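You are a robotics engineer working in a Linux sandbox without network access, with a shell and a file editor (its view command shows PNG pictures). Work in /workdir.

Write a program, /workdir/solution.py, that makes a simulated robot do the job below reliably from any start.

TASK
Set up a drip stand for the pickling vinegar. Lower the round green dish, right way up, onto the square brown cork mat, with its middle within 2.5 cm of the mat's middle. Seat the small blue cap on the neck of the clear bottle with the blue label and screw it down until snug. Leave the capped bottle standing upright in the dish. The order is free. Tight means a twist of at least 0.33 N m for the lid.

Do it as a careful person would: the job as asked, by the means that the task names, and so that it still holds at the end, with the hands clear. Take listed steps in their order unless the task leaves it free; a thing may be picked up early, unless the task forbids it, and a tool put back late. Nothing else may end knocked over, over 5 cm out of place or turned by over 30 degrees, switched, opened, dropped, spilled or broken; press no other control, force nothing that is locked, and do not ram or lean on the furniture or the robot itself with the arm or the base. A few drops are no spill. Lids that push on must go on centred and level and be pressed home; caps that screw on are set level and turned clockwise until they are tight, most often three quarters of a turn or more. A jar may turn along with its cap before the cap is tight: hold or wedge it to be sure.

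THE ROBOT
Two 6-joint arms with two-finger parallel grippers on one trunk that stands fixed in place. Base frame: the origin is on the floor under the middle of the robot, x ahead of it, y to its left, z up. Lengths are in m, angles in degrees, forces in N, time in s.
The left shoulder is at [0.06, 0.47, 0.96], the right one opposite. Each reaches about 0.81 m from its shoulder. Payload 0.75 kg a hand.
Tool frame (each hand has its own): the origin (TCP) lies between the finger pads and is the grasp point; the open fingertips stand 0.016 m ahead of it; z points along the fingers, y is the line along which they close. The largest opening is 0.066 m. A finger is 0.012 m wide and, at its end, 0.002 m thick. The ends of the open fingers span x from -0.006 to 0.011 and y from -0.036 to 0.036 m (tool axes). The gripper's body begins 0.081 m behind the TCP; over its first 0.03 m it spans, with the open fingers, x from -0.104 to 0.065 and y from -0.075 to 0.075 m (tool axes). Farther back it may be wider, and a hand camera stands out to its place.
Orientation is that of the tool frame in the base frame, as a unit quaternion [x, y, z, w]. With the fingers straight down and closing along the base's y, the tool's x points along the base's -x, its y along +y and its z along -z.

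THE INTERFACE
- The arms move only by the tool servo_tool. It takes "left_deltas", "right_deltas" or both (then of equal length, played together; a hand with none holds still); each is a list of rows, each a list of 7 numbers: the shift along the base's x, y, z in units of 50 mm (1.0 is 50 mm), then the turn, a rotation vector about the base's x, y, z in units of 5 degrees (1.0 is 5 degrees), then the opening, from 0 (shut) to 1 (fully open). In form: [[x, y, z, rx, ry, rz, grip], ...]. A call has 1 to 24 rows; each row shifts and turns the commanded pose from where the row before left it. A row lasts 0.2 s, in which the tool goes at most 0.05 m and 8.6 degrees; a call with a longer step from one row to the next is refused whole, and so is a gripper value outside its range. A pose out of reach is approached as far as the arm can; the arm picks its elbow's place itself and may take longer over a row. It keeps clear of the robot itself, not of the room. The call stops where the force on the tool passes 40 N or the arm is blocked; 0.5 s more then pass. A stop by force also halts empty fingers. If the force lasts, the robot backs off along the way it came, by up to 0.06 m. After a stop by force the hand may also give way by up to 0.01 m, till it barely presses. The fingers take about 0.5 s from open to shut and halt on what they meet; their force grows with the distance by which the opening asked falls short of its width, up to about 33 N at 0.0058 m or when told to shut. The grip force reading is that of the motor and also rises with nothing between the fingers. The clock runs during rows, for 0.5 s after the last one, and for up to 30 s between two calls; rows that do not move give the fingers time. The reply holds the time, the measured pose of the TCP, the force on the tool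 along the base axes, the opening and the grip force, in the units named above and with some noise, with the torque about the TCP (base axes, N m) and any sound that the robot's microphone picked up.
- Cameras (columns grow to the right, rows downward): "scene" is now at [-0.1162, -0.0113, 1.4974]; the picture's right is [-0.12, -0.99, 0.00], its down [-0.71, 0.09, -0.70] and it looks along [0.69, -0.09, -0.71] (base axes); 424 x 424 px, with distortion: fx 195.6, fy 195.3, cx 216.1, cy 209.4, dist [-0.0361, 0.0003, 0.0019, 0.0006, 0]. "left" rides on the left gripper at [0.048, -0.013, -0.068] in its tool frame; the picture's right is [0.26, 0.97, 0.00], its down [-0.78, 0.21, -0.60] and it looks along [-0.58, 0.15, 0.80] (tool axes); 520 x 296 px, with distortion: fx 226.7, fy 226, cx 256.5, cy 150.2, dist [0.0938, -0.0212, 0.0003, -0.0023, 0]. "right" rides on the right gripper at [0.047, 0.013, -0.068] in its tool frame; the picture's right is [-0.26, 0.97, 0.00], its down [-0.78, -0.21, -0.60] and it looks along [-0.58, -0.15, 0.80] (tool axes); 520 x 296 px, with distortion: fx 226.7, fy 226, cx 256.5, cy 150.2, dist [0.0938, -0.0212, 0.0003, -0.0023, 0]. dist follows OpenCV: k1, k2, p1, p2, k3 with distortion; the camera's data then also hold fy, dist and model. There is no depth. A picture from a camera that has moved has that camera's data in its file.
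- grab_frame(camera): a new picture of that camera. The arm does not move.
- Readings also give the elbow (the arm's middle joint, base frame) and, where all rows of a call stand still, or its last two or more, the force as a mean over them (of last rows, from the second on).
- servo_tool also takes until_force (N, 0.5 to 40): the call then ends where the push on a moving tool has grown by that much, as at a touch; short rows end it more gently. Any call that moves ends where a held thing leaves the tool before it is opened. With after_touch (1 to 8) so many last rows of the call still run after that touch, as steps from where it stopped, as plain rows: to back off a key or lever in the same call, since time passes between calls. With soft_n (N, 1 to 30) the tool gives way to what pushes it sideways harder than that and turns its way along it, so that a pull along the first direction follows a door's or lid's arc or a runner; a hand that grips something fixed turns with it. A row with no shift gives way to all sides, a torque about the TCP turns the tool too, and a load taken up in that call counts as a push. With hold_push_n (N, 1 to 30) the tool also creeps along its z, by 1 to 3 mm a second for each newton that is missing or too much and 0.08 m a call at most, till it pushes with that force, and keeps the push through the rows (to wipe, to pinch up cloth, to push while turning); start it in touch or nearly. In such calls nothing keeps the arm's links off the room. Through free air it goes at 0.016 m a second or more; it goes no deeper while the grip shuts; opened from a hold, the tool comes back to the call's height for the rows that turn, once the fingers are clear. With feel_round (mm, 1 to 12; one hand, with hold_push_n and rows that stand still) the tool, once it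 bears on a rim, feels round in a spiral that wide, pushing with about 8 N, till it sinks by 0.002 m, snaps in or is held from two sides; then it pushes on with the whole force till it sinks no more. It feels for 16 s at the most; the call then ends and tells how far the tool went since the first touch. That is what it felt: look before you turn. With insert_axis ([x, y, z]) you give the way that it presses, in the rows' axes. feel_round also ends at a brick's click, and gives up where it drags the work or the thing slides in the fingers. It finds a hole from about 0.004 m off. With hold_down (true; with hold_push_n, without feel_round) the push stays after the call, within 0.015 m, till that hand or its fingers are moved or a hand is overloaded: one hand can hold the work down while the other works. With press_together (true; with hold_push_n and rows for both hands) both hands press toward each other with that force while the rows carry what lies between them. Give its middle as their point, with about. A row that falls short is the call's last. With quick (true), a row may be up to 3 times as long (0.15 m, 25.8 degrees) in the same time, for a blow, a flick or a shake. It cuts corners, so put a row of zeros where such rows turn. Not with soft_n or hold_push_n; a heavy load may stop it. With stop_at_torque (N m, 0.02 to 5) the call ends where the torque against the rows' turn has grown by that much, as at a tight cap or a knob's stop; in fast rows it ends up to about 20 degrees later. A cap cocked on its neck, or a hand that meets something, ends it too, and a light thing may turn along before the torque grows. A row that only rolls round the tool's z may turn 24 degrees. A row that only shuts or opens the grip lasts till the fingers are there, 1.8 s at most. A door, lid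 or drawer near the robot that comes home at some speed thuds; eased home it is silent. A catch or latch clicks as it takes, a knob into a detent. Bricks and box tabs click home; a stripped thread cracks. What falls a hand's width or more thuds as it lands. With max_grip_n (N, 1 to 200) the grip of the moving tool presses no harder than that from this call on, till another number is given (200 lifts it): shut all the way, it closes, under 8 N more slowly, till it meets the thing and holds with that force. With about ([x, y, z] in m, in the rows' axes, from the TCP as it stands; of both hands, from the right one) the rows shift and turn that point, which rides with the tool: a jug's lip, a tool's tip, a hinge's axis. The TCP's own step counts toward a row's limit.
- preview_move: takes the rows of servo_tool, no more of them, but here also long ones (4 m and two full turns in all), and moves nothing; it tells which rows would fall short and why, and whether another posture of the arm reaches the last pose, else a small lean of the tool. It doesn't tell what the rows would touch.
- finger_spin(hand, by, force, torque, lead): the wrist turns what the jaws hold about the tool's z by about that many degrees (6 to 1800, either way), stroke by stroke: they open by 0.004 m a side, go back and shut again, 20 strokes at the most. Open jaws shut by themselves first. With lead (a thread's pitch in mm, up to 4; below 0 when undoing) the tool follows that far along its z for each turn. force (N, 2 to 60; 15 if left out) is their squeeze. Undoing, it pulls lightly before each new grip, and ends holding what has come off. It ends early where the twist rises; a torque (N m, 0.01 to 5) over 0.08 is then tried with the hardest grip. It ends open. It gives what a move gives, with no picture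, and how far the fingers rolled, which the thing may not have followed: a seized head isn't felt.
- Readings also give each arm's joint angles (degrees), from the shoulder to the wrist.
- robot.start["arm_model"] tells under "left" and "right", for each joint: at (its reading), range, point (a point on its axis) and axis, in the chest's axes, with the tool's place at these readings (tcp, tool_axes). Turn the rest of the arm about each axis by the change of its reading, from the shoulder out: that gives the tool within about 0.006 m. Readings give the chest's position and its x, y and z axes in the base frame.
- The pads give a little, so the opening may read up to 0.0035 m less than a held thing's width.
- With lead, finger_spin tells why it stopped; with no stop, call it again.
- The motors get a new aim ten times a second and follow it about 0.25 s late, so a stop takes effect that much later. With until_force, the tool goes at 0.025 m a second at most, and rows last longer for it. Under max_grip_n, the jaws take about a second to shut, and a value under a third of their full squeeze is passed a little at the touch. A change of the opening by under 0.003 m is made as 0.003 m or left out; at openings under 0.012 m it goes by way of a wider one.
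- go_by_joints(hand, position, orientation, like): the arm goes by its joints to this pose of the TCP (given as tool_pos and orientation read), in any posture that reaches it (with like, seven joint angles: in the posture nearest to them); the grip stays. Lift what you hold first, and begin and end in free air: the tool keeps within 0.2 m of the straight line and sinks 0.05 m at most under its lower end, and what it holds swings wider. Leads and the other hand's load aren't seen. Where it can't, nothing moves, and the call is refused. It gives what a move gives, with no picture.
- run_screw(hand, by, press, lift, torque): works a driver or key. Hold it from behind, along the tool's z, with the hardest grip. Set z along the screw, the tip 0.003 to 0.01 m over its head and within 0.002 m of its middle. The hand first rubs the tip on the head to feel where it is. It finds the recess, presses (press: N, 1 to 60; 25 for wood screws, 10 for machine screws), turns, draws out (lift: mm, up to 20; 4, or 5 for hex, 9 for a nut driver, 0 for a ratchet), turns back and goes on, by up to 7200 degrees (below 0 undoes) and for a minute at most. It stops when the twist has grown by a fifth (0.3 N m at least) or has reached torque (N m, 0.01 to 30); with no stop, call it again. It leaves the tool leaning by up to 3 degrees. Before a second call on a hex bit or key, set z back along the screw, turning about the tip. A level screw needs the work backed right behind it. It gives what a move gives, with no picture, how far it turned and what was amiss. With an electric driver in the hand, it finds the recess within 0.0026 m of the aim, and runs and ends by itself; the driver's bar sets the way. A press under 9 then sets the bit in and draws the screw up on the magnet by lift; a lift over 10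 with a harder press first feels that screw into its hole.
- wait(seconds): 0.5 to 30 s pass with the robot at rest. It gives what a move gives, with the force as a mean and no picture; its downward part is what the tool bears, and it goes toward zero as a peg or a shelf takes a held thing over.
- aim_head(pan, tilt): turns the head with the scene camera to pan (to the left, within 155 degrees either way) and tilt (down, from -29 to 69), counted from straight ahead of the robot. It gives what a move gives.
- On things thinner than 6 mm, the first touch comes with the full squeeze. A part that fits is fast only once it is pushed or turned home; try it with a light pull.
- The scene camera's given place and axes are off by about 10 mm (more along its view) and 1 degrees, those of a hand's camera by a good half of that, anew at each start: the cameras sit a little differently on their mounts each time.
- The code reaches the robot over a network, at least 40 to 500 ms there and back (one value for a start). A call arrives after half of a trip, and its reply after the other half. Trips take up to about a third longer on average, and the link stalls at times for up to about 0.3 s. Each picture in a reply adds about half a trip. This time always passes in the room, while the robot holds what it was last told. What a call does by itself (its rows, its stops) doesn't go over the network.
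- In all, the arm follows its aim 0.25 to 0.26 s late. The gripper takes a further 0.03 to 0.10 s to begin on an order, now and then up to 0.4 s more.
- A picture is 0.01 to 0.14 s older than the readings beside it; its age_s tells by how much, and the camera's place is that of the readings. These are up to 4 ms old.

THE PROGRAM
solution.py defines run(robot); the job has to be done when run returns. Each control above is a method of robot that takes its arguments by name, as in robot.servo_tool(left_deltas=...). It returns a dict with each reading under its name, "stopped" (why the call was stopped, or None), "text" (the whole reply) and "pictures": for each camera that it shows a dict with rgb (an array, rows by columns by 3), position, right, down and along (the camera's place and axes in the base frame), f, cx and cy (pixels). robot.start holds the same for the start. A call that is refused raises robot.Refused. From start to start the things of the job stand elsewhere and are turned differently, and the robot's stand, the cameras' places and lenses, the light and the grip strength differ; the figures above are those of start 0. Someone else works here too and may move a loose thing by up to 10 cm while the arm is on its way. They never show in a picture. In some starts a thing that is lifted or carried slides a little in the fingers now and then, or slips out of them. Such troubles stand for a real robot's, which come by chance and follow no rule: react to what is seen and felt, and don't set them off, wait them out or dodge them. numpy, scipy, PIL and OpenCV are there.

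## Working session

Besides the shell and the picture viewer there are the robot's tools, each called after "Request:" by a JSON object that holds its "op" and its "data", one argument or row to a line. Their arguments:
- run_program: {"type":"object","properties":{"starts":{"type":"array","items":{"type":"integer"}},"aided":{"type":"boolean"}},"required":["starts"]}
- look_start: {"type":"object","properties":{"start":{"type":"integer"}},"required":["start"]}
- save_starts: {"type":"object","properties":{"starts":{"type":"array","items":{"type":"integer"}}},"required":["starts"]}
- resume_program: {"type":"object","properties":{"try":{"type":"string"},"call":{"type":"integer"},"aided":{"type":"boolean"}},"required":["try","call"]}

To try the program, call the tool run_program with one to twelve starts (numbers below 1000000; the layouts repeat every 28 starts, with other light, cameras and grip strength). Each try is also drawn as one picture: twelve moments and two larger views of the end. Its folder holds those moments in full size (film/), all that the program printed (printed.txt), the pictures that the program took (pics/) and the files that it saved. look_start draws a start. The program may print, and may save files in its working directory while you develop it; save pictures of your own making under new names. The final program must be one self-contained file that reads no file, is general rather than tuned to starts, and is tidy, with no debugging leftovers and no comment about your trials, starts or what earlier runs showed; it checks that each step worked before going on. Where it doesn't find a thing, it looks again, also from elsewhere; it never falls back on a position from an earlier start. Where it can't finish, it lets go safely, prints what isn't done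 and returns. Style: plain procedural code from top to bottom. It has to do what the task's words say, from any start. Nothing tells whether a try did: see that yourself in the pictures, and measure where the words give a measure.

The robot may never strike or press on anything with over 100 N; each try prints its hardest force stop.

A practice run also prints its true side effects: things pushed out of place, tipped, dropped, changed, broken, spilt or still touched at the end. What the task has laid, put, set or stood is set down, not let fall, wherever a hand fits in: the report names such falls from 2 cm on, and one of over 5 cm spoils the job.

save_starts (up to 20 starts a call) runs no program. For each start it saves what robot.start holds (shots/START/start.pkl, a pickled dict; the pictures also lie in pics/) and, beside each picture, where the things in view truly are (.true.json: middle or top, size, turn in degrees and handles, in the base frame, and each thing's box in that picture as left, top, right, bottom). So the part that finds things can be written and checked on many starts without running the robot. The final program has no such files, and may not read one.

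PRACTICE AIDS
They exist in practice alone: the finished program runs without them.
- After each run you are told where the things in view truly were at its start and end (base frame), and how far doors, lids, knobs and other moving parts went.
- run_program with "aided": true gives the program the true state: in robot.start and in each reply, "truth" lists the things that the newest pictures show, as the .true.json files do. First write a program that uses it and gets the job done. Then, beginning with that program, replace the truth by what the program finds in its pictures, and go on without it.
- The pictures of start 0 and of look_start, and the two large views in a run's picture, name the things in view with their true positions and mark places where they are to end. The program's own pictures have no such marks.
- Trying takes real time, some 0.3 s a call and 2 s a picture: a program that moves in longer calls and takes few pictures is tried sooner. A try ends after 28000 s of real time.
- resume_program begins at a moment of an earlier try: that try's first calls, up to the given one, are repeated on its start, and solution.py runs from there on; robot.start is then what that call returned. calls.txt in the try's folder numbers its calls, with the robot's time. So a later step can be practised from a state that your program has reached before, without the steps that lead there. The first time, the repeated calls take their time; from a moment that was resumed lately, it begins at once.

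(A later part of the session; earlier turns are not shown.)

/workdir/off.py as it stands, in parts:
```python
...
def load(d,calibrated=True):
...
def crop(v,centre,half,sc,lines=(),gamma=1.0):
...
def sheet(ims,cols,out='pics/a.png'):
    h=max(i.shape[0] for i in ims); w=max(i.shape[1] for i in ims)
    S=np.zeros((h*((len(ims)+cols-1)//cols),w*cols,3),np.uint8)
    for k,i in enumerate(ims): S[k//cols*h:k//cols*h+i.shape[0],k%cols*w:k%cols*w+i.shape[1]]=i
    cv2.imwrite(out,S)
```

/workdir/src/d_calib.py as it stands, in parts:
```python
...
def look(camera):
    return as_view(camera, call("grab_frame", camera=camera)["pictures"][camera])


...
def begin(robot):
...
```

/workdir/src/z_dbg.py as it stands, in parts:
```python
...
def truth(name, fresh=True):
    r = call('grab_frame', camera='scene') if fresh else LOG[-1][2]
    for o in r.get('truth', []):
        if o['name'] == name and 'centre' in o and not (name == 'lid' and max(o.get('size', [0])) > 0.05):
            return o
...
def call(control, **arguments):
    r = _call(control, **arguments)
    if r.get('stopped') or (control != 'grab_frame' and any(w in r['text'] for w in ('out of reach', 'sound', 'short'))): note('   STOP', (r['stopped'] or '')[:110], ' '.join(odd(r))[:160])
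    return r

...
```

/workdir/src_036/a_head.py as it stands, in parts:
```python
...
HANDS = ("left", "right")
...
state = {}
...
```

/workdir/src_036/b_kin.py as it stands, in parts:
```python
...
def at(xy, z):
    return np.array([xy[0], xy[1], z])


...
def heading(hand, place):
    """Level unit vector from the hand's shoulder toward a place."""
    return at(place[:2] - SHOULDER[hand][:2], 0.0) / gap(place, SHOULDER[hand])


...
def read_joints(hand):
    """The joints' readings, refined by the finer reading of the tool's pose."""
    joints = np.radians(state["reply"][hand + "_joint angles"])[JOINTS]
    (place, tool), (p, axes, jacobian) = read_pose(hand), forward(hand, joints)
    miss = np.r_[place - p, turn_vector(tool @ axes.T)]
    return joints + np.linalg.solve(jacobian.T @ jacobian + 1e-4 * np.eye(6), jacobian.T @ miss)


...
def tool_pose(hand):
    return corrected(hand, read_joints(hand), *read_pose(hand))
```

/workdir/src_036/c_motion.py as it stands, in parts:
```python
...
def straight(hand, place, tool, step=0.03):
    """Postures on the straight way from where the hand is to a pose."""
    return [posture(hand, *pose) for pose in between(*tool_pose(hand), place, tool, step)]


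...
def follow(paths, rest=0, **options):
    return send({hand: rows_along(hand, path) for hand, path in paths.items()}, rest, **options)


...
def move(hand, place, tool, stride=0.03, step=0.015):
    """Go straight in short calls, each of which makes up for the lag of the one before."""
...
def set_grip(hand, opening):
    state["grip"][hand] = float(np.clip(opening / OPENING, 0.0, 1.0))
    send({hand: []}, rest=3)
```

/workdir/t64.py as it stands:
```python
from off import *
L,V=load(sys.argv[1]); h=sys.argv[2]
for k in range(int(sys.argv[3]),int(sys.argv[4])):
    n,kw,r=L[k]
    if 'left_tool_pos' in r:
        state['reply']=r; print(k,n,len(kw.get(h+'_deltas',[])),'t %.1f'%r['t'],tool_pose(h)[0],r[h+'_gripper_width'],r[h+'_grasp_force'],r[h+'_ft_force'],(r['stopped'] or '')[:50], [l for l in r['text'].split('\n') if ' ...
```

View /workdir/runs/043_start152/film.png

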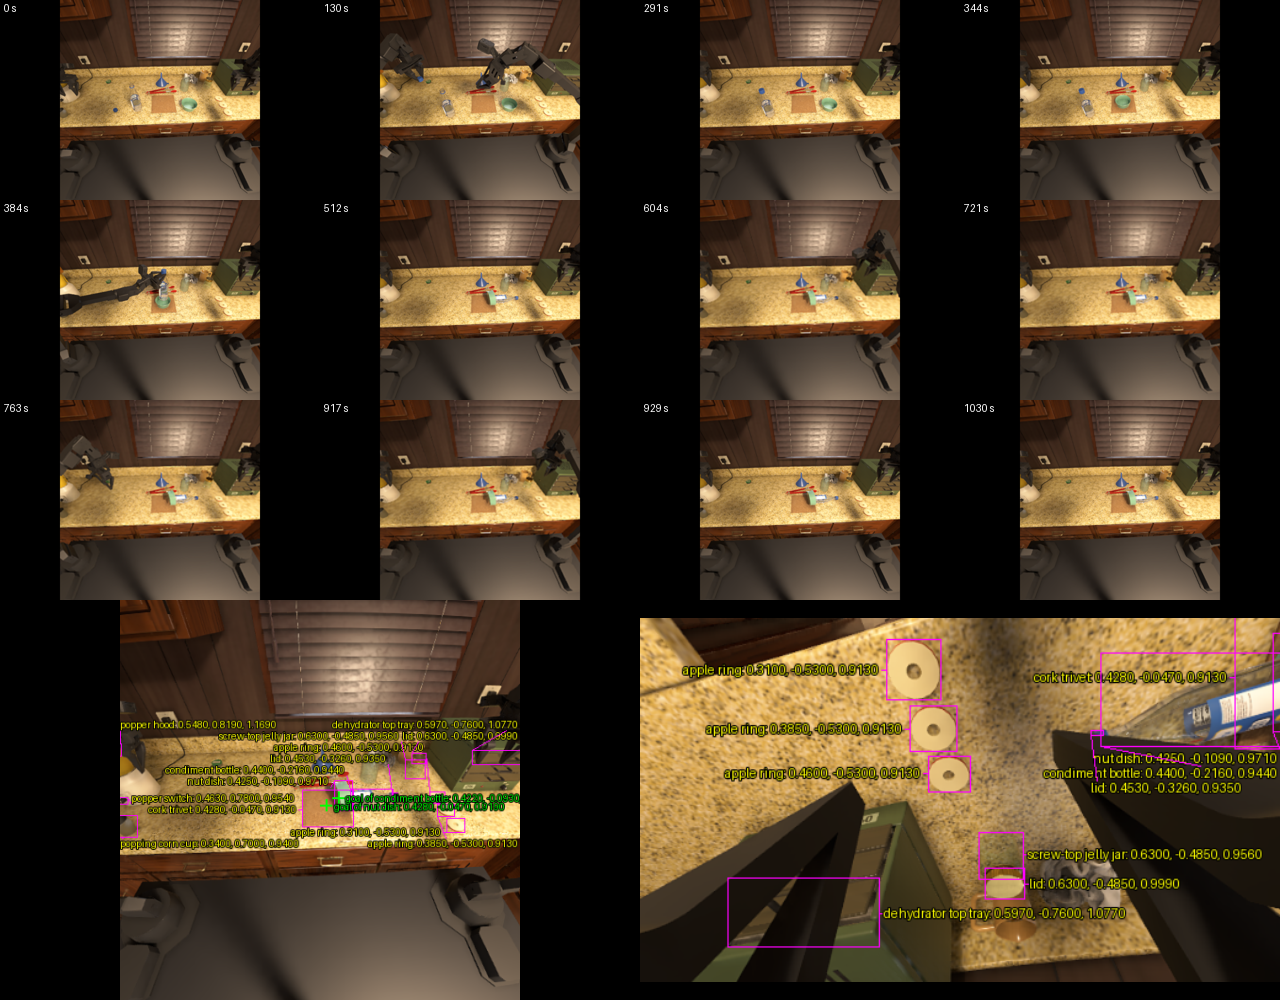

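```bash
cd /workdir && python3 t64.py runs/043_start152 left 318 367 | grep -v grab | cut -c1-150; cat > t82.py <<'EOF'
exec(open("off.py").read())
L,V=load('runs/043_start152'); byc={v['call']:v for v in V}
ims=[]
for c in (319,322,324,326,334,346):
    v=byc[c]; im=v['rgb'][::-1,::-1,::-1][0:296,110:410].copy(); cv2.putText(im,str(c),(3,14),0,.5,(0,255,255),1); ims.append(im)
for c in (321,351,367): ims.append(crop(byc[c],[.42,-.04,1.0],50,3))
for s in (150,153,155):
    L,V=load(f'runs/043_start{s}'); N=open(f'runs/043_start{s}/notes.txt').read().split('\n'); c=[int(l[1:4]) for l in N if 'set_down left' in l][-1]
    v=[v for v in V if v['call']==c][0]; state['reply']=v['reply']; ims.append(crop(v,at(tool_pose('left')[0],1.0),50,3))
sheet(ims,6)
EOF
python3 t82.py
```

```text
318 servo_tool 1 t 363.7 [0.3251 0.208  1.1124] 0.0657 0.1 [-4.4, 0.2, -4.4]  []
320 servo_tool 3 t 365.4 [0.3252 0.2081 1.1129] 0.0265 32.9 [-3.1, 3.3, 1.3]  []
323 servo_tool 3 t 367.1 [0.3289 0.2057 1.1336] 0.0269 0.0 [5.0, -3.0, -20.0]  []
325 servo_tool 2 t 368.4 [0.3255 0.2061 1.1568] 0.026 33.2 [2.5, -6.7, -19.1]  []
327 servo_tool 3 t 369.8 [0.3264 0.2075 1.1903] 0.026 32.9 [3.6, -5.3, -18.3]  []
329 servo_tool 2 t 370.9 [0.3324 0.1842 1.1973] 0.026 33.2 [-8.3, 11.5, -8.9]  []
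331 servo_tool 3 t 372.2 [0.3461 0.1532 1.1909] 0.026 32.5 [-9.7, 11.0, -7.4]  []
333 servo_tool 2 t 373.4 [0.3565 0.1277 1.192 ] 0.026 32.5 [-8.9, 11.7, -10.7]  []
335 servo_tool 2 t 374.5 [0.3659 0.0984 1.1913] 0.0258 33.2 [-9.1, 12.8, -10.0]  []
337 servo_tool 2 t 375.6 [0.3774 0.0724 1.192 ] 0.0258 33.2 [-9.2, 12.4, -10.8]  []
339 servo_tool 2 t 376.8 [0.3879 0.045  1.1924] 0.0258 33.0 [-10.2, 14.2, -10.2]  []
341 servo_tool 2 t 377.9 [0.3983 0.019  1.1921] 0.0258 33.3 [-10.3, 14.8, -10.3]  []
343 servo_tool 2 t 379.1 [ 0.4066 -0.0092  1.1922] 0.0258 33.1 [-11.8, 16.4, -9.8]  []
345 servo_tool 2 t 380.2 [ 0.4191 -0.0371  1.1913] 0.0258 32.9 [-12.2, 16.6, -9.9]  []
347 servo_tool 1 t 381.1 [ 0.4181 -0.0387  1.1912] 0.0258 33.7 [5.6, -9.2, -7.8]  []
348 servo_tool 1 t 382.0 [ 0.4188 -0.0381  1.1912] 0.0258 32.7 [12.4, -17.0, -2.9]  []
349 servo_tool 1 t 382.8 [ 0.4196 -0.037   1.1896] 0.0258 33.3 [14.9, -20.0, -6.9]  []
350 servo_tool 1 t 383.5 [ 0.4192 -0.0366  1.1893] 0.0258 32.7 [6.6, -12.4, -7.7]  []
352 servo_tool 3 t 384.9 [ 0.4185 -0.0333  1.1779] 0.0258 33.8 [8.2, -10.4, -0.5]  []
353 servo_tool 3 t 386.1 [ 0.4161 -0.033   1.1779] 0.0258 33.3 [3.4, -4.7, 1.0]  []
354 servo_tool 3 t 387.3 [ 0.4147 -0.0342  1.1741] 0.0258 33.2 [-1.4, -0.4, -0.4]  []
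355 servo_tool 3 t 388.5 [ 0.418  -0.0355  1.1629] 0.0258 33.2 [-3.1, 2.7, -0.4]  []
356 servo_tool 3 t 389.7 [ 0.4186 -0.0344  1.1531] 0.0258 32.9 [1.5, -1.9, 3.5]  []
357 servo_tool 3 t 390.9 [ 0.4172 -0.0357  1.1437] 0.0258 33.2 [0.5, -1.6, 2.2]  []
358 servo_tool 2 t 391.9 [ 0.4185 -0.0347  1.1343] 0.0258 33.2 [2.1, -0.5, 2.6]  []
359 servo_tool 1 t 392.7 [ 0.4185 -0.0346  1.134 ] 0.0258 33.2 [-2.9, 1.8, -2.8]  []
360 servo_tool 3 t 394.1 [ 0.4184 -0.0348  1.1341] 0.0659 0.0 [-2.2, 3.7, -3.9]  []
361 servo_tool 3 t 395.3 [ 0.4129 -0.0263  1.1595] 0.0659 0.2 [11.6, -14.9, -10.6]  []
362 servo_tool 3 t 396.5 [ 0.4007 -0.0077  1.2103] 0.0659 0.1 [2.4, -2.7, -17.2]  []
363 servo_tool 1 t 397.3 [ 0.3948 -0.0025  1.2247] 0.0659 0.0 [4.0, -7.1, -14.2]  []
364 servo_tool 24 t 402.7 [0.3402 0.0752 1.2814] 0.0659 0.1 [1.1, -0.6, -9.5]  []
365 servo_tool 1 t 403.5 [0.3341 0.0834 1.2853] 0.0659 0.0 [2.6, 0.7, -9.8]  []
366 servo_tool 14 t 407.1 [0.2988 0.4757 1.2299] 0.0659 0.1 [11.0, -1.3, 10.2]  []Traceback (most recent call last):
  File "/workdir/t82.py", line 8, in <module>
    L,V=load(f'runs/043_start{s}'); N=open(f'runs/043_start{s}/notes.txt').read().split('\n'); c=[int(l[1:4]) for l in N if 'set_down left' in l][-1]
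                                                                                                  ~~~^^^^^^^^
ValueError: invalid literal for int() with base 10: '58]'
```

View /workdir/pics/a.png

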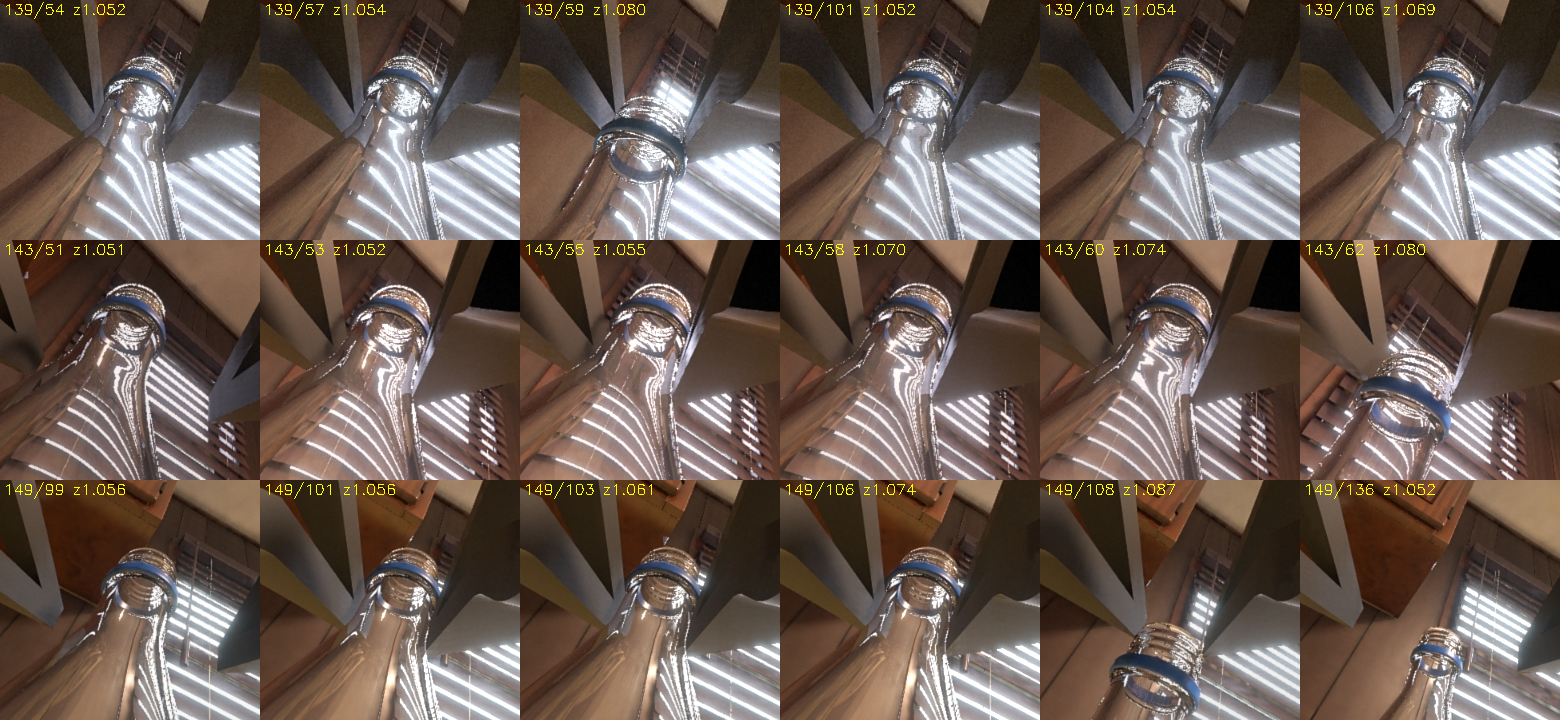

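```bash
cd /workdir && sed -i "s/int(l\[1:4\])/int(l[1:l.index(']')])/" t82.py && python3 t82.py
```

```text
(no output)
```

View /workdir/pics/a.png

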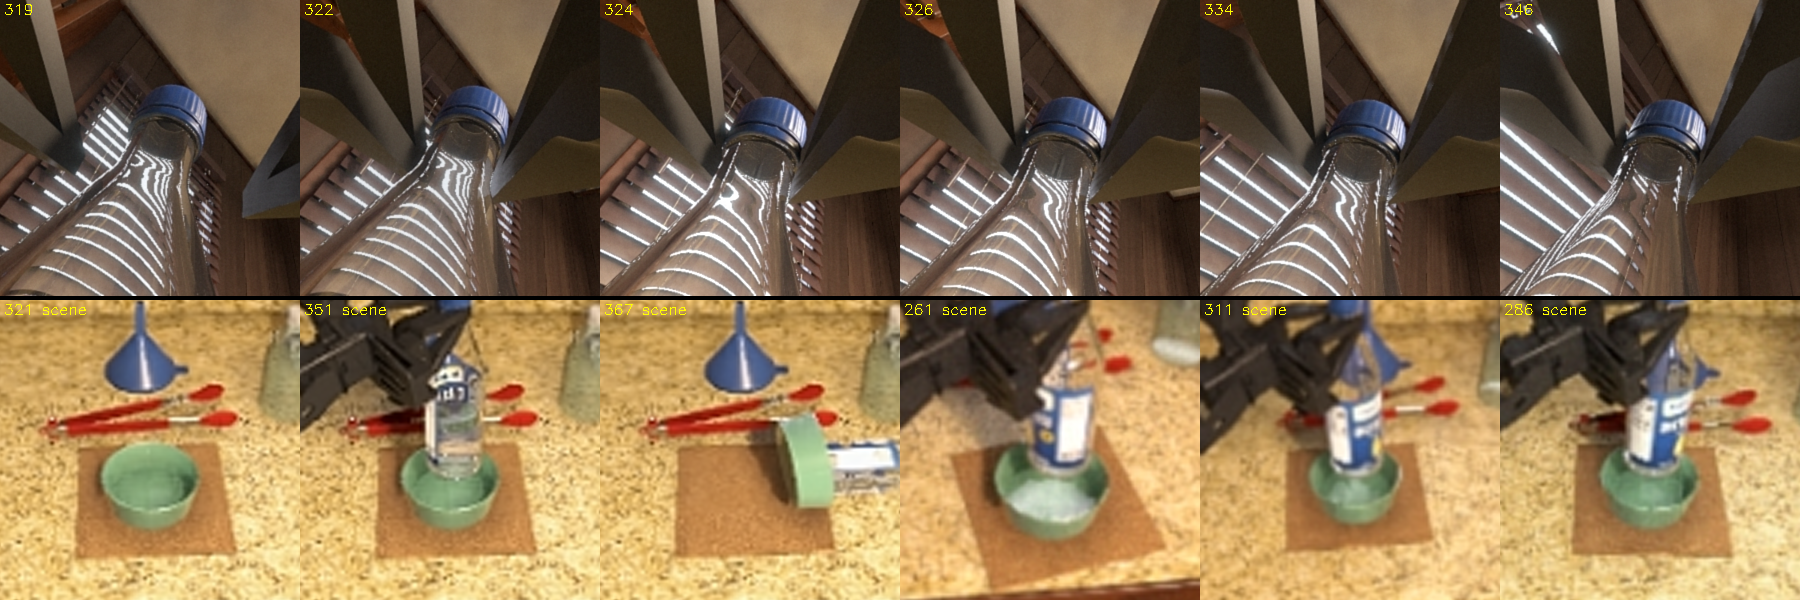

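```bash
cd /workdir && sed -n '318,326p;349,353p' runs/043_start152/calls.txt; cat > /tmp/replay.py <<'EOF'
import pickle
def run(robot):
    L=pickle.load(open('/workdir/runs/043_start152/log.pkl','rb'))
    def tell(k):
        r=robot.grab_frame(camera='scene')
        print(k,[(o['name'][:4],o['centre'],o['tilt'],o['foot_top_z'][0]) for o in r['truth'] if o['name'] in('condiment bottle','nut dish') and 'centre' in o])
    tell(FIRST-1)
    for k in range(FIRST,367):
        n,kw,_=L[k]
        if n!='servo_tool': continue
        r=robot.servo_tool(**kw); print('   ',r['left_tool_pos'],_['left_tool_pos'],r['left_gripper_width'],r['left_ft_force']); tell(k)
FIRST=352
EOF
cp /tmp/replay.py solution.py
```

```text
318 363.7 s servo_tool
319 363.7 s grab_frame
320 365.4 s servo_tool
321 365.5 s grab_frame
322 365.8 s grab_frame
323 367.1 s servo_tool
324 367.2 s grab_frame
325 368.4 s servo_tool
326 368.5 s grab_frame
349 382.8 s servo_tool
350 383.5 s servo_tool
351 383.6 s grab_frame
352 384.9 s servo_tool
353 386.1 s servo_tool
```

Request:
{"op": "resume_program", "data": {
  "try": "043_start152",
  "call": 351,
  "aided": true
}}

```text
start 152: the program ran to its end; ended at 409 s after 31 calls; force stops 0; side effects: vinegar bottle tipped; vinegar bottle was dropped, not set down; picture: runs/044_start152/film.png
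truly, at the start (base frame, m): nut dish middle [0.385, -0.245, 0.93], turned 155.0 degrees; cork trivet middle [0.426, -0.049, 0.913], turned 90.0 degrees; condiment bottle middle [0.382, 0.153, 1.026], turned 132.0 degrees; nut dish top [0.385, -0.245, 0.914], turned 155.0 degrees; apple ring middle [0.31, -0.53, 0.913], turned -90.0 degrees; apple ring middle [0.385, -0.53, 0.913], turned -90.0 degrees; lid middle [0.37, 0.32, 0.919], turned -90.0 degrees; apple ring middle [0.46, -0.53, 0.913], turned -90.0 degrees; popping corn cup middle [0.34, 0.7, 0.94], turned -90.0 degrees; lid middle [0.63, -0.485, 0.999], turned -90.0 degrees; screw-top jelly jar middle [0.63, -0.485, 0.956], turned -90.0 degrees; popper switch middle [0.463, 0.78, 0.954], turned to 0.0 degrees (shut 0.0, open 60.0); pint canning jar middle [0.6, -0.255, 0.971], turned -90.0 degrees; dehydrator top tray middle [0.597, -0.76, 1.077], slid to 0.0 (shut 0.0, open 0.19); jar cabinet right drawer middle [0.462, 0.474, 0.755], slid to 0.0 (shut 0.0, open 0.368); window cabinet right drawer middle [0.463, -0.484, 0.756], slid to 0.0 (shut 0.0, open 0.368)
truly, at the end (base frame, m): nut dish middle [0.424, -0.043, 0.936], turned 173.0 degrees; cork trivet middle [0.427, -0.047, 0.913], turned 90.0 degrees; condiment bottle middle [0.397, -0.181, 0.962], turned -138.0 degrees; nut dish top [0.424, -0.043, 0.92], turned 173.0 degrees; apple ring middle [0.31, -0.53, 0.913], turned -90.0 degrees; apple ring middle [0.385, -0.53, 0.913], turned -90.0 degrees; apple ring middle [0.46, -0.53, 0.913], turned -90.0 degrees; lid middle [0.382, -0.285, 0.927], turned -21.0 degrees; popping corn cup middle [0.34, 0.7, 0.94], turned -90.0 degrees; lid middle [0.63, -0.485, 0.999], turned -90.0 degrees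; popper hood middle [0.548, 0.819, 1.169], turned to -0.0 degrees (shut 0.0, open 100.0); screw-top jelly jar middle [0.63, -0.485, 0.956], turned -90.0 degrees; dehydrator top tray middle [0.597, -0.76, 1.077], slid to 0.0 (shut 0.0, open 0.19); popper switch middle [0.463, 0.78, 0.954], turned to 0.0 degrees (shut 0.0, open 60.0)
truly, parts that move: popper switch turns from 0 (shut) to 60 (open) degrees: 0 at the start, 0 to 0 on the way, 0 at the end; dehydrator top tray slides from 0 (shut) to 190 (open) mm: 0 at the start, 0 to 0 on the way, 0 at the end; jar cabinet right drawer slides from 0 (shut) to 368 (open) mm: 0 at the start, 0 to 0 on the way, 0 at the end; window cabinet right drawer slides from 0 (shut) to 368 (open) mm: 0 at the start, 0 to 0 on the way, 0 at the end; dehydrator middle tray slides from 0 (shut) to 190 (open) mm: 0 at the start, 0 to 0 on the way, 0 at the end; blind slat turns from 0 (shut) to 72 (open) degrees: 0 at the start, 0 to 0 on the way, 0 at the end; blind slat turns from 0 (shut) to 72 (open) degrees: 0 at the start, 0 to 0 on the way, 0 at the end; blind slat turns from 0 (shut) to 72 (open) degrees: 0 at the start, 0 to 0 on the way, 0 at the end
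ut ', [0.422, -0.045, 0.936], 0, 0.916), ('cond', [0.422, -0.046, 1.083], 1, 0.967)]
    [0.4181, -0.0294, 1.182] [0.419, -0.0296, 1.1815] 0.0258 [2.9, -5.1, 2.2]
353 [('nut ', [0.422, -0.045, 0.936], 0, 0.916), ('cond', [0.419, -0.047, 1.082], 2, 0.964)]
    [0.4185, -0.0299, 1.1776] [0.4177, -0.0308, 1.1778] 0.0258 [0.1, -1.6, 1.0]
354 [('nut ', [0.422, -0.045, 0.936], 0, 0.916), ('cond', [0.42, -0.047, 1.078], 2, 0.96)]
    [0.4212, -0.0319, 1.1666] [0.421, -0.0321, 1.1665] 0.0258 [-1.1, 0.1, 1.0]
355 [('nut ', [0.422, -0.045, 0.936], 0, 0.916), ('cond', [0.422, -0.048, 1.067], 1, 0.95)]
    [0.4211, -0.0319, 1.1571] [0.4218, -0.0309, 1.1567] 0.0258 [0.0, -2.6, 2.8]
356 [('nut ', [0.422, -0.045, 0.936], 0, 0.916), ('cond', [0.421, -0.047, 1.057], 0, 0.94)]
    [0.421, -0.0314, 1.147] [0.4205, -0.0322, 1.1474] 0.0258 [2.4, -1.8, 2.3]
357 [('nut ', [0.422, -0.045, 0.936], 0, 0.916), ('cond', [0.421, -0.047, 1.047], 1, 0.93)]
    [0.4213, -0.0317, 1.1378] [0.422, -0.0311, 1.1379] 0.0258 [2.8, -1.7, 3.4]
358 [('nut ', [0.422, -0.045, 0.936], 0, 0.916), ('cond', [0.421, -0.047, 1.037], 1, 0.92)]
    [0.4213, -0.0315, 1.1371] [0.422, -0.031, 1.1376] 0.0258 [-2.8, 4.5, -4.8]
359 [('nut ', [0.422, -0.045, 0.936], 0, 0.916), ('cond', [0.421, -0.047, 1.037], 1, 0.92)]
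    [0.4218, -0.0312, 1.1372] [0.4219, -0.0312, 1.1377] 0.0659 [-2.1, 3.9, -5.2]
360 [('nut ', [0.424, -0.043, 0.936], 0, 0.916), ('cond', [0.437, -0.033, 1.037], 1, 0.92)]
    [0.4158, -0.0226, 1.1629] [0.4159, -0.0229, 1.1631] 0.0659 [12.4, -14.6, -11.1]
361 [('nut ', [0.424, -0.043, 0.936], 0, 0.916), ('cond', [0.433, -0.025, 1.062], 1, 0.945)]
    [0.4015, -0.0055, 1.2135] [0.4031, -0.0046, 1.2138] 0.0659 [1.7, -2.6, -17.0]
362 [('nut ', [0.424, -0.043, 0.936], 0, 0.916), ('cond', [0.422, -0.002, 1.112], 5, 0.992)]
    [0.3964, -0.0007, 1.2264] [0.397, 0.0005, 1.2282] 0.0659 [1.4, -4.4, -16.6]
363 [('nut ', [0.424, -0.043, 0.936], 0, 0.916), ('cond', [0.418, 0.004, 1.125], 5, 1.005)]
    [0.3353, 0.0724, 1.2856] [0.3358, 0.0721, 1.2844] 0.0659 [1.3, -0.1, -10.4]
364 [('nut ', [0.424, -0.043, 0.936], 0, 0.916), ('cond', [0.397, -0.181, 0.962], 108, 0.888)]
    [0.3295, 0.08, 1.288] [0.3296, 0.0802, 1.2882] 0.0659 [2.3, -0.7, -7.8]
365 [('nut ', [0.424, -0.043, 0.936], 0, 0.916), ('cond', [0.397, -0.181, 0.962], 108, 0.888)]
    [0.3001, 0.4701, 1.2307] [0.2996, 0.4705, 1.2308] 0.0659 [12.6, -0.5, 12.7]
366 [('nut ', [0.424, -0.043, 0.936], 0, 0.916), ('cond', [0.397, -0.181, 0.962], 108, 0.888)]
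```

```bash
cd /workdir && cat > solution.py <<'EOF'
def run(robot):
    def tell(k):
        r=robot.grab_frame(camera='left'); r=robot.grab_frame(camera='scene')
        print(k,[(o['centre'],o['tilt'],o['foot_top_z'][0]) for o in r['truth'] if o['name'] in('condiment bottle',) and 'centre' in o])
    def go(dz,w,n=3):
        r=robot.servo_tool(left_deltas=[[0,0,dz/.05/n,0,0,0,w/.066]]*n); print('  ',r['left_tool_pos'],r['left_gripper_width'],r['left_grasp_force'],r['left_ft_force']); tell((dz,w))
    tell('start')
    go(0,.034); go(0,.044); go(-.005,.044); go(-.005,.044); go(-.005,.044); go(0,.066); go(.015,.066)
EOF
```

```text
(no output)
```

Request:
{"op": "resume_program", "data": {
  "try": "043_start152",
  "call": 359,
  "aided": true
}}

```text
start 152: the program ran to its end; ended at 403 s after 23 calls; force stops 0; side effects: vinegar bottle/cap is still touched; picture: runs/045_start152/film.png
truly, at the start (base frame, m): nut dish middle [0.385, -0.245, 0.93], turned 155.0 degrees; cork trivet middle [0.426, -0.049, 0.913], turned 90.0 degrees; condiment bottle middle [0.382, 0.153, 1.026], turned 132.0 degrees; nut dish top [0.385, -0.245, 0.914], turned 155.0 degrees; apple ring middle [0.31, -0.53, 0.913], turned -90.0 degrees; apple ring middle [0.385, -0.53, 0.913], turned -90.0 degrees; lid middle [0.37, 0.32, 0.919], turned -90.0 degrees; apple ring middle [0.46, -0.53, 0.913], turned -90.0 degrees; popping corn cup middle [0.34, 0.7, 0.94], turned -90.0 degrees; lid middle [0.63, -0.485, 0.999], turned -90.0 degrees; screw-top jelly jar middle [0.63, -0.485, 0.956], turned -90.0 degrees; popper switch middle [0.463, 0.78, 0.954], turned to 0.0 degrees (shut 0.0, open 60.0); pint canning jar middle [0.6, -0.255, 0.971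], turned -90.0 degrees; dehydrator top tray middle [0.597, -0.76, 1.077], slid to 0.0 (shut 0.0, open 0.19); jar cabinet right drawer middle [0.462, 0.474, 0.755], slid to 0.0 (shut 0.0, open 0.368); window cabinet right drawer middle [0.463, -0.484, 0.756], slid to 0.0 (shut 0.0, open 0.368)
truly, at the end (base frame, m): nut dish middle [0.422, -0.044, 0.936], turned 175.0 degrees; cork trivet middle [0.427, -0.048, 0.913], turned 90.0 degrees; condiment bottle middle [0.435, -0.034, 1.036], turned 107.0 degrees; nut dish top [0.422, -0.044, 0.92], turned 175.0 degrees; lid middle [0.435, -0.034, 1.148], turned 39.0 degrees; tongs middle [0.586, -0.039, 0.925], turned -80.0 degrees; apple ring middle [0.31, -0.53, 0.913], turned -90.0 degrees; pint canning jar middle [0.6, -0.255, 0.971], turned -90.0 degrees; apple ring middle [0.385, -0.53, 0.913], turned -90.0 degrees; funnel middle [0.7, -0.055, 0.972], turned -90.0 degrees; apple ring middle [0.46, -0.53, 0.913], turned -90.0 degrees; window cabinet left drawer middle [0.463, -0.056, 0.756], slid to 0.0 (shut 0.0, open 0.368); lid middle [0.63, -0.485, 0.999], turned -90.0 degrees; screw-top jelly jar middle [0.63, -0.485, 0.956], turned -90.0 degrees; dehydrator top tray middle [0.597, -0.76, 1.077], slid to 0.0 (shut 0.0, open 0.19)
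truly, parts that move: popper switch turns from 0 (shut) to 60 (open) degrees: 0 at the start, 0 to 0 on the way, 0 at the end; dehydrator top tray slides from 0 (shut) to 190 (open) mm: 0 at the start, 0 to 0 on the way, 0 at the end; jar cabinet right drawer slides from 0 (shut) to 368 (open) mm: 0 at the start, 0 to 0 on the way, 0 at the end; window cabinet right drawer slides from 0 (shut) to 368 (open) mm: 0 at the start, 0 to 0 on the way, 0 at the end; window cabinet left drawer slides from 0 (shut) to 368 (open) mm: 0 at the start, 0 to 0 on the way, 0 at the end
start [([0.422, -0.046, 1.038], 0, 0.921)]
   [0.4221, -0.031, 1.1384] 0.0336 0.0 [-1.9, 1.8, -4.0]
(0, 0.034) [([0.428, -0.039, 1.038], 3, 0.919)]
   [0.4219, -0.0311, 1.1386] 0.0445 0.0 [-1.2, 1.0, -2.7]
(0, 0.044) [([0.431, -0.037, 1.038], 2, 0.919)]
   [0.4213, -0.0305, 1.1397] 0.0445 0.2 [3.2, -5.0, 0.4]
(-0.005, 0.044) [([0.431, -0.037, 1.039], 3, 0.92)]
   [0.4204, -0.0299, 1.138] 0.0445 0.0 [2.0, -2.5, 3.2]
(-0.005, 0.044) [([0.43, -0.036, 1.037], 3, 0.919)]
   [0.42, -0.029, 1.138] 0.0445 0.2 [0.5, -3.4, 4.6]
(-0.005, 0.044) [([0.43, -0.036, 1.037], 3, 0.919)]
   [0.4195, -0.0294, 1.1364] 0.0655 0.0 [-0.3, -0.5, 4.2]
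(0, 0.066) [([0.434, -0.033, 1.037], 1, 0.92)]
   [0.4211, -0.0314, 1.1364] 0.0655 0.0 [-4.1, 5.8, -7.2]
(0.015, 0.066) [([0.435, -0.034, 1.036], 0, 0.92)]
```

```bash
cd /workdir && ls runs/045_start152/pics | grep left.png | tail -9 | tr '\n' ' '; python3 - <<'EOF'
import cv2,glob,numpy as np
fs=sorted(glob.glob('runs/045_start152/pics/*_left.png'))[-8:]
ims=[cv2.resize((255*(cv2.imread(f)[::-1,::-1][60:230,160:380]/255.)**.6).astype(np.uint8),None,fx=2,fy=2,interpolation=cv2.INTER_CUBIC) for f in fs]
cv2.imwrite('pics/a.png',np.vstack([np.hstack(ims[:4]),np.hstack(ims[4:])]))
EOF
```

```text
399_left.png 402_left.png 405_left.png 408_left.png 411_left.png 414_left.png 417_left.png 420_left.png 
```

View /workdir/pics/a.png

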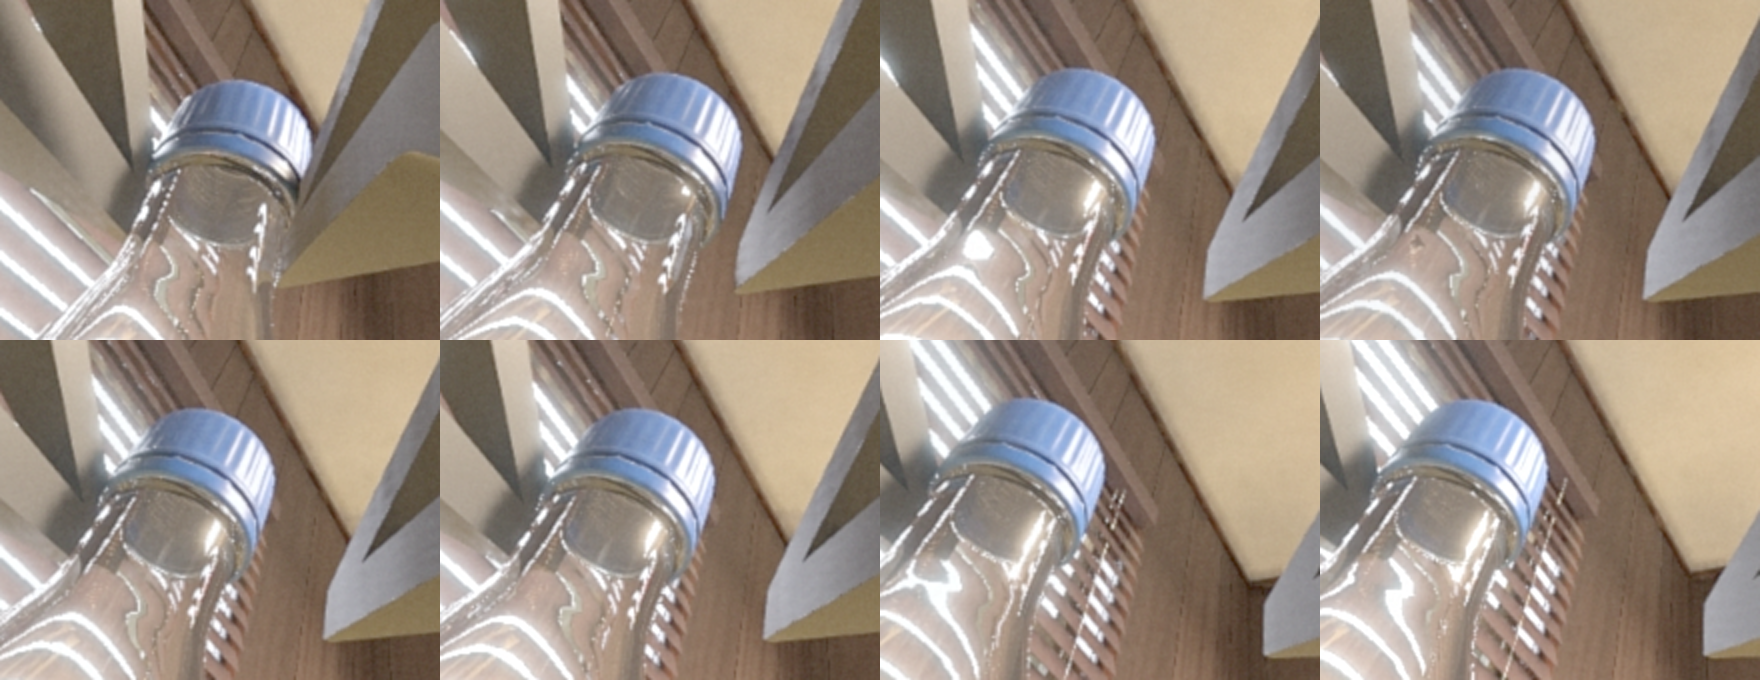

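```bash
cd /workdir && cat mkresume.py build.sh; grep -n -A14 "^def begin" src/d_calib.py
```

```text
import sys,pickle,base64
s=pickle.load(open(sys.argv[1]+'/state.pkl','rb')); k=int(sys.argv[2])
L=pickle.load(open(sys.argv[1]+'/log.pkl','rb'))
s={a:b for a,b in s.items() if a not in ('reply','data','views')}
for n,kw,r in L[:k+1]:
    for h in ('left','right'):
        if h+'_deltas' in kw and n=='servo_tool': s['grip'][h]=kw[h+'_deltas'][-1][6]
s['lead']={h:v*0 for h,v in s['lead'].items()}
print("import base64,pickle\ndef resume(robot):\n    state.update(pickle.loads(base64.b64decode(%r))); state.update(robot=robot, reply=robot.start)\n    if 'left_tool_pos' not in robot.start: call('wait', seconds=0.5)\n"%base64.b64encode(pickle.dumps(s)))
print('''def show(name):
    o = truth(name)
    if o: note(name, o['centre'], 'tilt', o['tilt'], 'yaw', o['yaw'], o['foot_top_z']); return np.array(o['centre'])
def tell(r, hand='left'):
    p, R = tool_pose(hand); note(round(r['t'], 1), p, 'lean', np.round(np.degrees(R[:2, 2]), 1), 'q6', r[hand + '_joint angles'][6], r[hand + '_ft_force'], r[hand + '_moment'], r[hand + '_gripper_width'], r[hand + '_grasp_force'], 'STOP' if r['stopped'] else '', odd(r))
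''')
#!/bin/bash
# build.sh [exp file]: dev build; build.sh final: the deliverable
cd /workdir
if [ "$1" = final ]; then cat src/[a-x]_*.py | grep -v '# DEV' > solution.py; 
elif [ -n "$1" ]; then cat src/[a-w]_*.py $1 src/z_dbg.py > solution.py
else cat src/[a-x]_*.py src/z_dbg.py > solution.py; fi
python3 -m py_compile solution.py && echo built
194:def begin(robot):
195-    state.clear()
196-    state.update(robot=robot, reply=robot.start, model=robot.start["arm_model"],
197-                 grip={hand: 1.0 for hand in HANDS}, lead={hand: np.zeros(6) for hand in HANDS},
198-                 held={hand: None for hand in HANDS}, seen={},
199-                 offsets={hand: np.zeros(6) for hand in HANDS})
200-
201-
```

```bash
cd /workdir && cat > exp10.py <<'EOF'
def run(robot):
    s = pickle.load(open('/workdir/runs/043_start152/state.pkl', 'rb'))
    begin(robot); state.update({k: s[k] for k in ('offsets', 'mounts', 'balance', 'seen', 'edge')}) if False else None
def run(robot):
    s = pickle.load(open('/workdir/runs/043_start152/state.pkl', 'rb'))
    state.update(s); state.update(robot=robot, reply=robot.start, lead={h: np.zeros(6) for h in HANDS}, held={h: None for h in HANDS}, grip={'left': 0.0, 'right': 1.0})
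    call('wait', seconds=0.5)
    def tell(k):
        look('left'); o = truth('condiment bottle'); r = state['reply']
        print(k, np.round(tool_pose('left')[0], 4), r['left_gripper_width'], r['left_ft_force'], o['centre'], o['tilt'])
    place, tool = tool_pose('left'); tell('start')
    set_grip('left', 0.034); tell('ajar')
    for k in range(4):
        follow({'left': straight('left', at(place, tool_pose('left')[0][2] - 0.006), tool, 0.005)}); tell('down')
    follow({'left': [read_joints('left')]})
    set_grip('left', 0.05); tell('open')
    move('left', tool_pose('left')[0] - heading('left', place) * 0.015, tool); tell('back')
    move('left', tool_pose('left')[0] - heading('left', place) * 0.015, tool); tell('back')
EOF
./build.sh exp10.py
```

```text
built
```

Request:
{"op": "resume_program", "data": {
  "try": "043_start152",
  "call": 359,
  "aided": true
}}

```text
start 152: the program ran to its end; ended at 405 s after 28 calls; force stops 0; side effects: none; picture: runs/046_start152/film.png
truly, at the start (base frame, m): nut dish middle [0.385, -0.245, 0.93], turned 155.0 degrees; cork trivet middle [0.426, -0.049, 0.913], turned 90.0 degrees; condiment bottle middle [0.382, 0.153, 1.026], turned 132.0 degrees; nut dish top [0.385, -0.245, 0.914], turned 155.0 degrees; apple ring middle [0.31, -0.53, 0.913], turned -90.0 degrees; apple ring middle [0.385, -0.53, 0.913], turned -90.0 degrees; lid middle [0.37, 0.32, 0.919], turned -90.0 degrees; apple ring middle [0.46, -0.53, 0.913], turned -90.0 degrees; popping corn cup middle [0.34, 0.7, 0.94], turned -90.0 degrees; lid middle [0.63, -0.485, 0.999], turned -90.0 degrees; screw-top jelly jar middle [0.63, -0.485, 0.956], turned -90.0 degrees; popper switch middle [0.463, 0.78, 0.954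], turned to 0.0 degrees (shut 0.0, open 60.0); pint canning jar middle [0.6, -0.255, 0.971], turned -90.0 degrees; dehydrator top tray middle [0.597, -0.76, 1.077], slid to 0.0 (shut 0.0, open 0.19); jar cabinet right drawer middle [0.462, 0.474, 0.755], slid to 0.0 (shut 0.0, open 0.368); window cabinet right drawer middle [0.463, -0.484, 0.756], slid to 0.0 (shut 0.0, open 0.368)
truly, at the end (base frame, m): nut dish middle [0.421, -0.045, 0.936], turned 175.0 degrees; cork trivet middle [0.426, -0.048, 0.913], turned 90.0 degrees; condiment bottle middle [0.434, -0.035, 1.036], turned 105.0 degrees; nut dish top [0.421, -0.045, 0.92], turned 175.0 degrees; lid middle [0.433, -0.035, 1.148], turned 38.0 degrees; tongs middle [0.586, -0.039, 0.925], turned -80.0 degrees; apple ring middle [0.31, -0.53, 0.913], turned -90.0 degrees; apple ring middle [0.385, -0.53, 0.913], turned -90.0 degrees; funnel middle [0.7, -0.055, 0.972], turned -90.0 degrees; pint canning jar middle [0.6, -0.255, 0.971], turned -90.0 degrees; apple ring middle [0.46, -0.53, 0.913], turned -90.0 degrees; window cabinet left drawer middle [0.463, -0.056, 0.756], slid to 0.0 (shut 0.0, open 0.368); lid middle [0.63, -0.485, 0.999], turned -90.0 degrees; screw-top jelly jar middle [0.63, -0.485, 0.956], turned -90.0 degrees; dehydrator top tray middle [0.597, -0.76, 1.077], slid to 0.0 (shut 0.0, open 0.19)
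truly, parts that move: popper switch turns from 0 (shut) to 60 (open) degrees: 0 at the start, 0 to 0 on the way, 0 at the end; dehydrator top tray slides from 0 (shut) to 190 (open) mm: 0 at the start, 0 to 0 on the way, 0 at the end; jar cabinet right drawer slides from 0 (shut) to 368 (open) mm: 0 at the start, 0 to 0 on the way, 0 at the end; window cabinet right drawer slides from 0 (shut) to 368 (open) mm: 0 at the start, 0 to 0 on the way, 0 at the end; window cabinet left drawer slides from 0 (shut) to 368 (open) mm: 0 at the start, 0 to 0 on the way, 0 at the end
start [ 0.4187 -0.0346  1.1343] 0.0254 [-1.9, 2.7, -3.8] [0.422, -0.046, 1.038] 0
ajar [ 0.4187 -0.0346  1.1348] 0.0336 [-2.8, 3.2, -3.4] [0.428, -0.039, 1.038] 3
down [ 0.418  -0.0341  1.1348] 0.0336 [1.1, -2.4, 4.8] [0.429, -0.038, 1.038] 4
down [ 0.4181 -0.0337  1.133 ] 0.0336 [1.8, -3.2, 3.6] [0.428, -0.038, 1.038] 4
down [ 0.4181 -0.0336  1.1299] 0.0336 [2.2, -0.6, 5.1] [0.428, -0.038, 1.038] 4
down [ 0.4192 -0.0341  1.1233] 0.0336 [2.0, -0.9, 8.5] [0.429, -0.038, 1.038] 4
open [ 0.4202 -0.0335  1.1228] 0.0498 [2.2, 0.2, 1.3] [0.433, -0.036, 1.037] 1
back [ 0.4125 -0.0246  1.1179] 0.0498 [10.7, -16.1, -2.8] [0.43, -0.034, 1.037] 2
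back [ 0.4032 -0.0128  1.1165] 0.0496 [11.9, -14.4, -2.5] [0.434, -0.035, 1.036] 0
```

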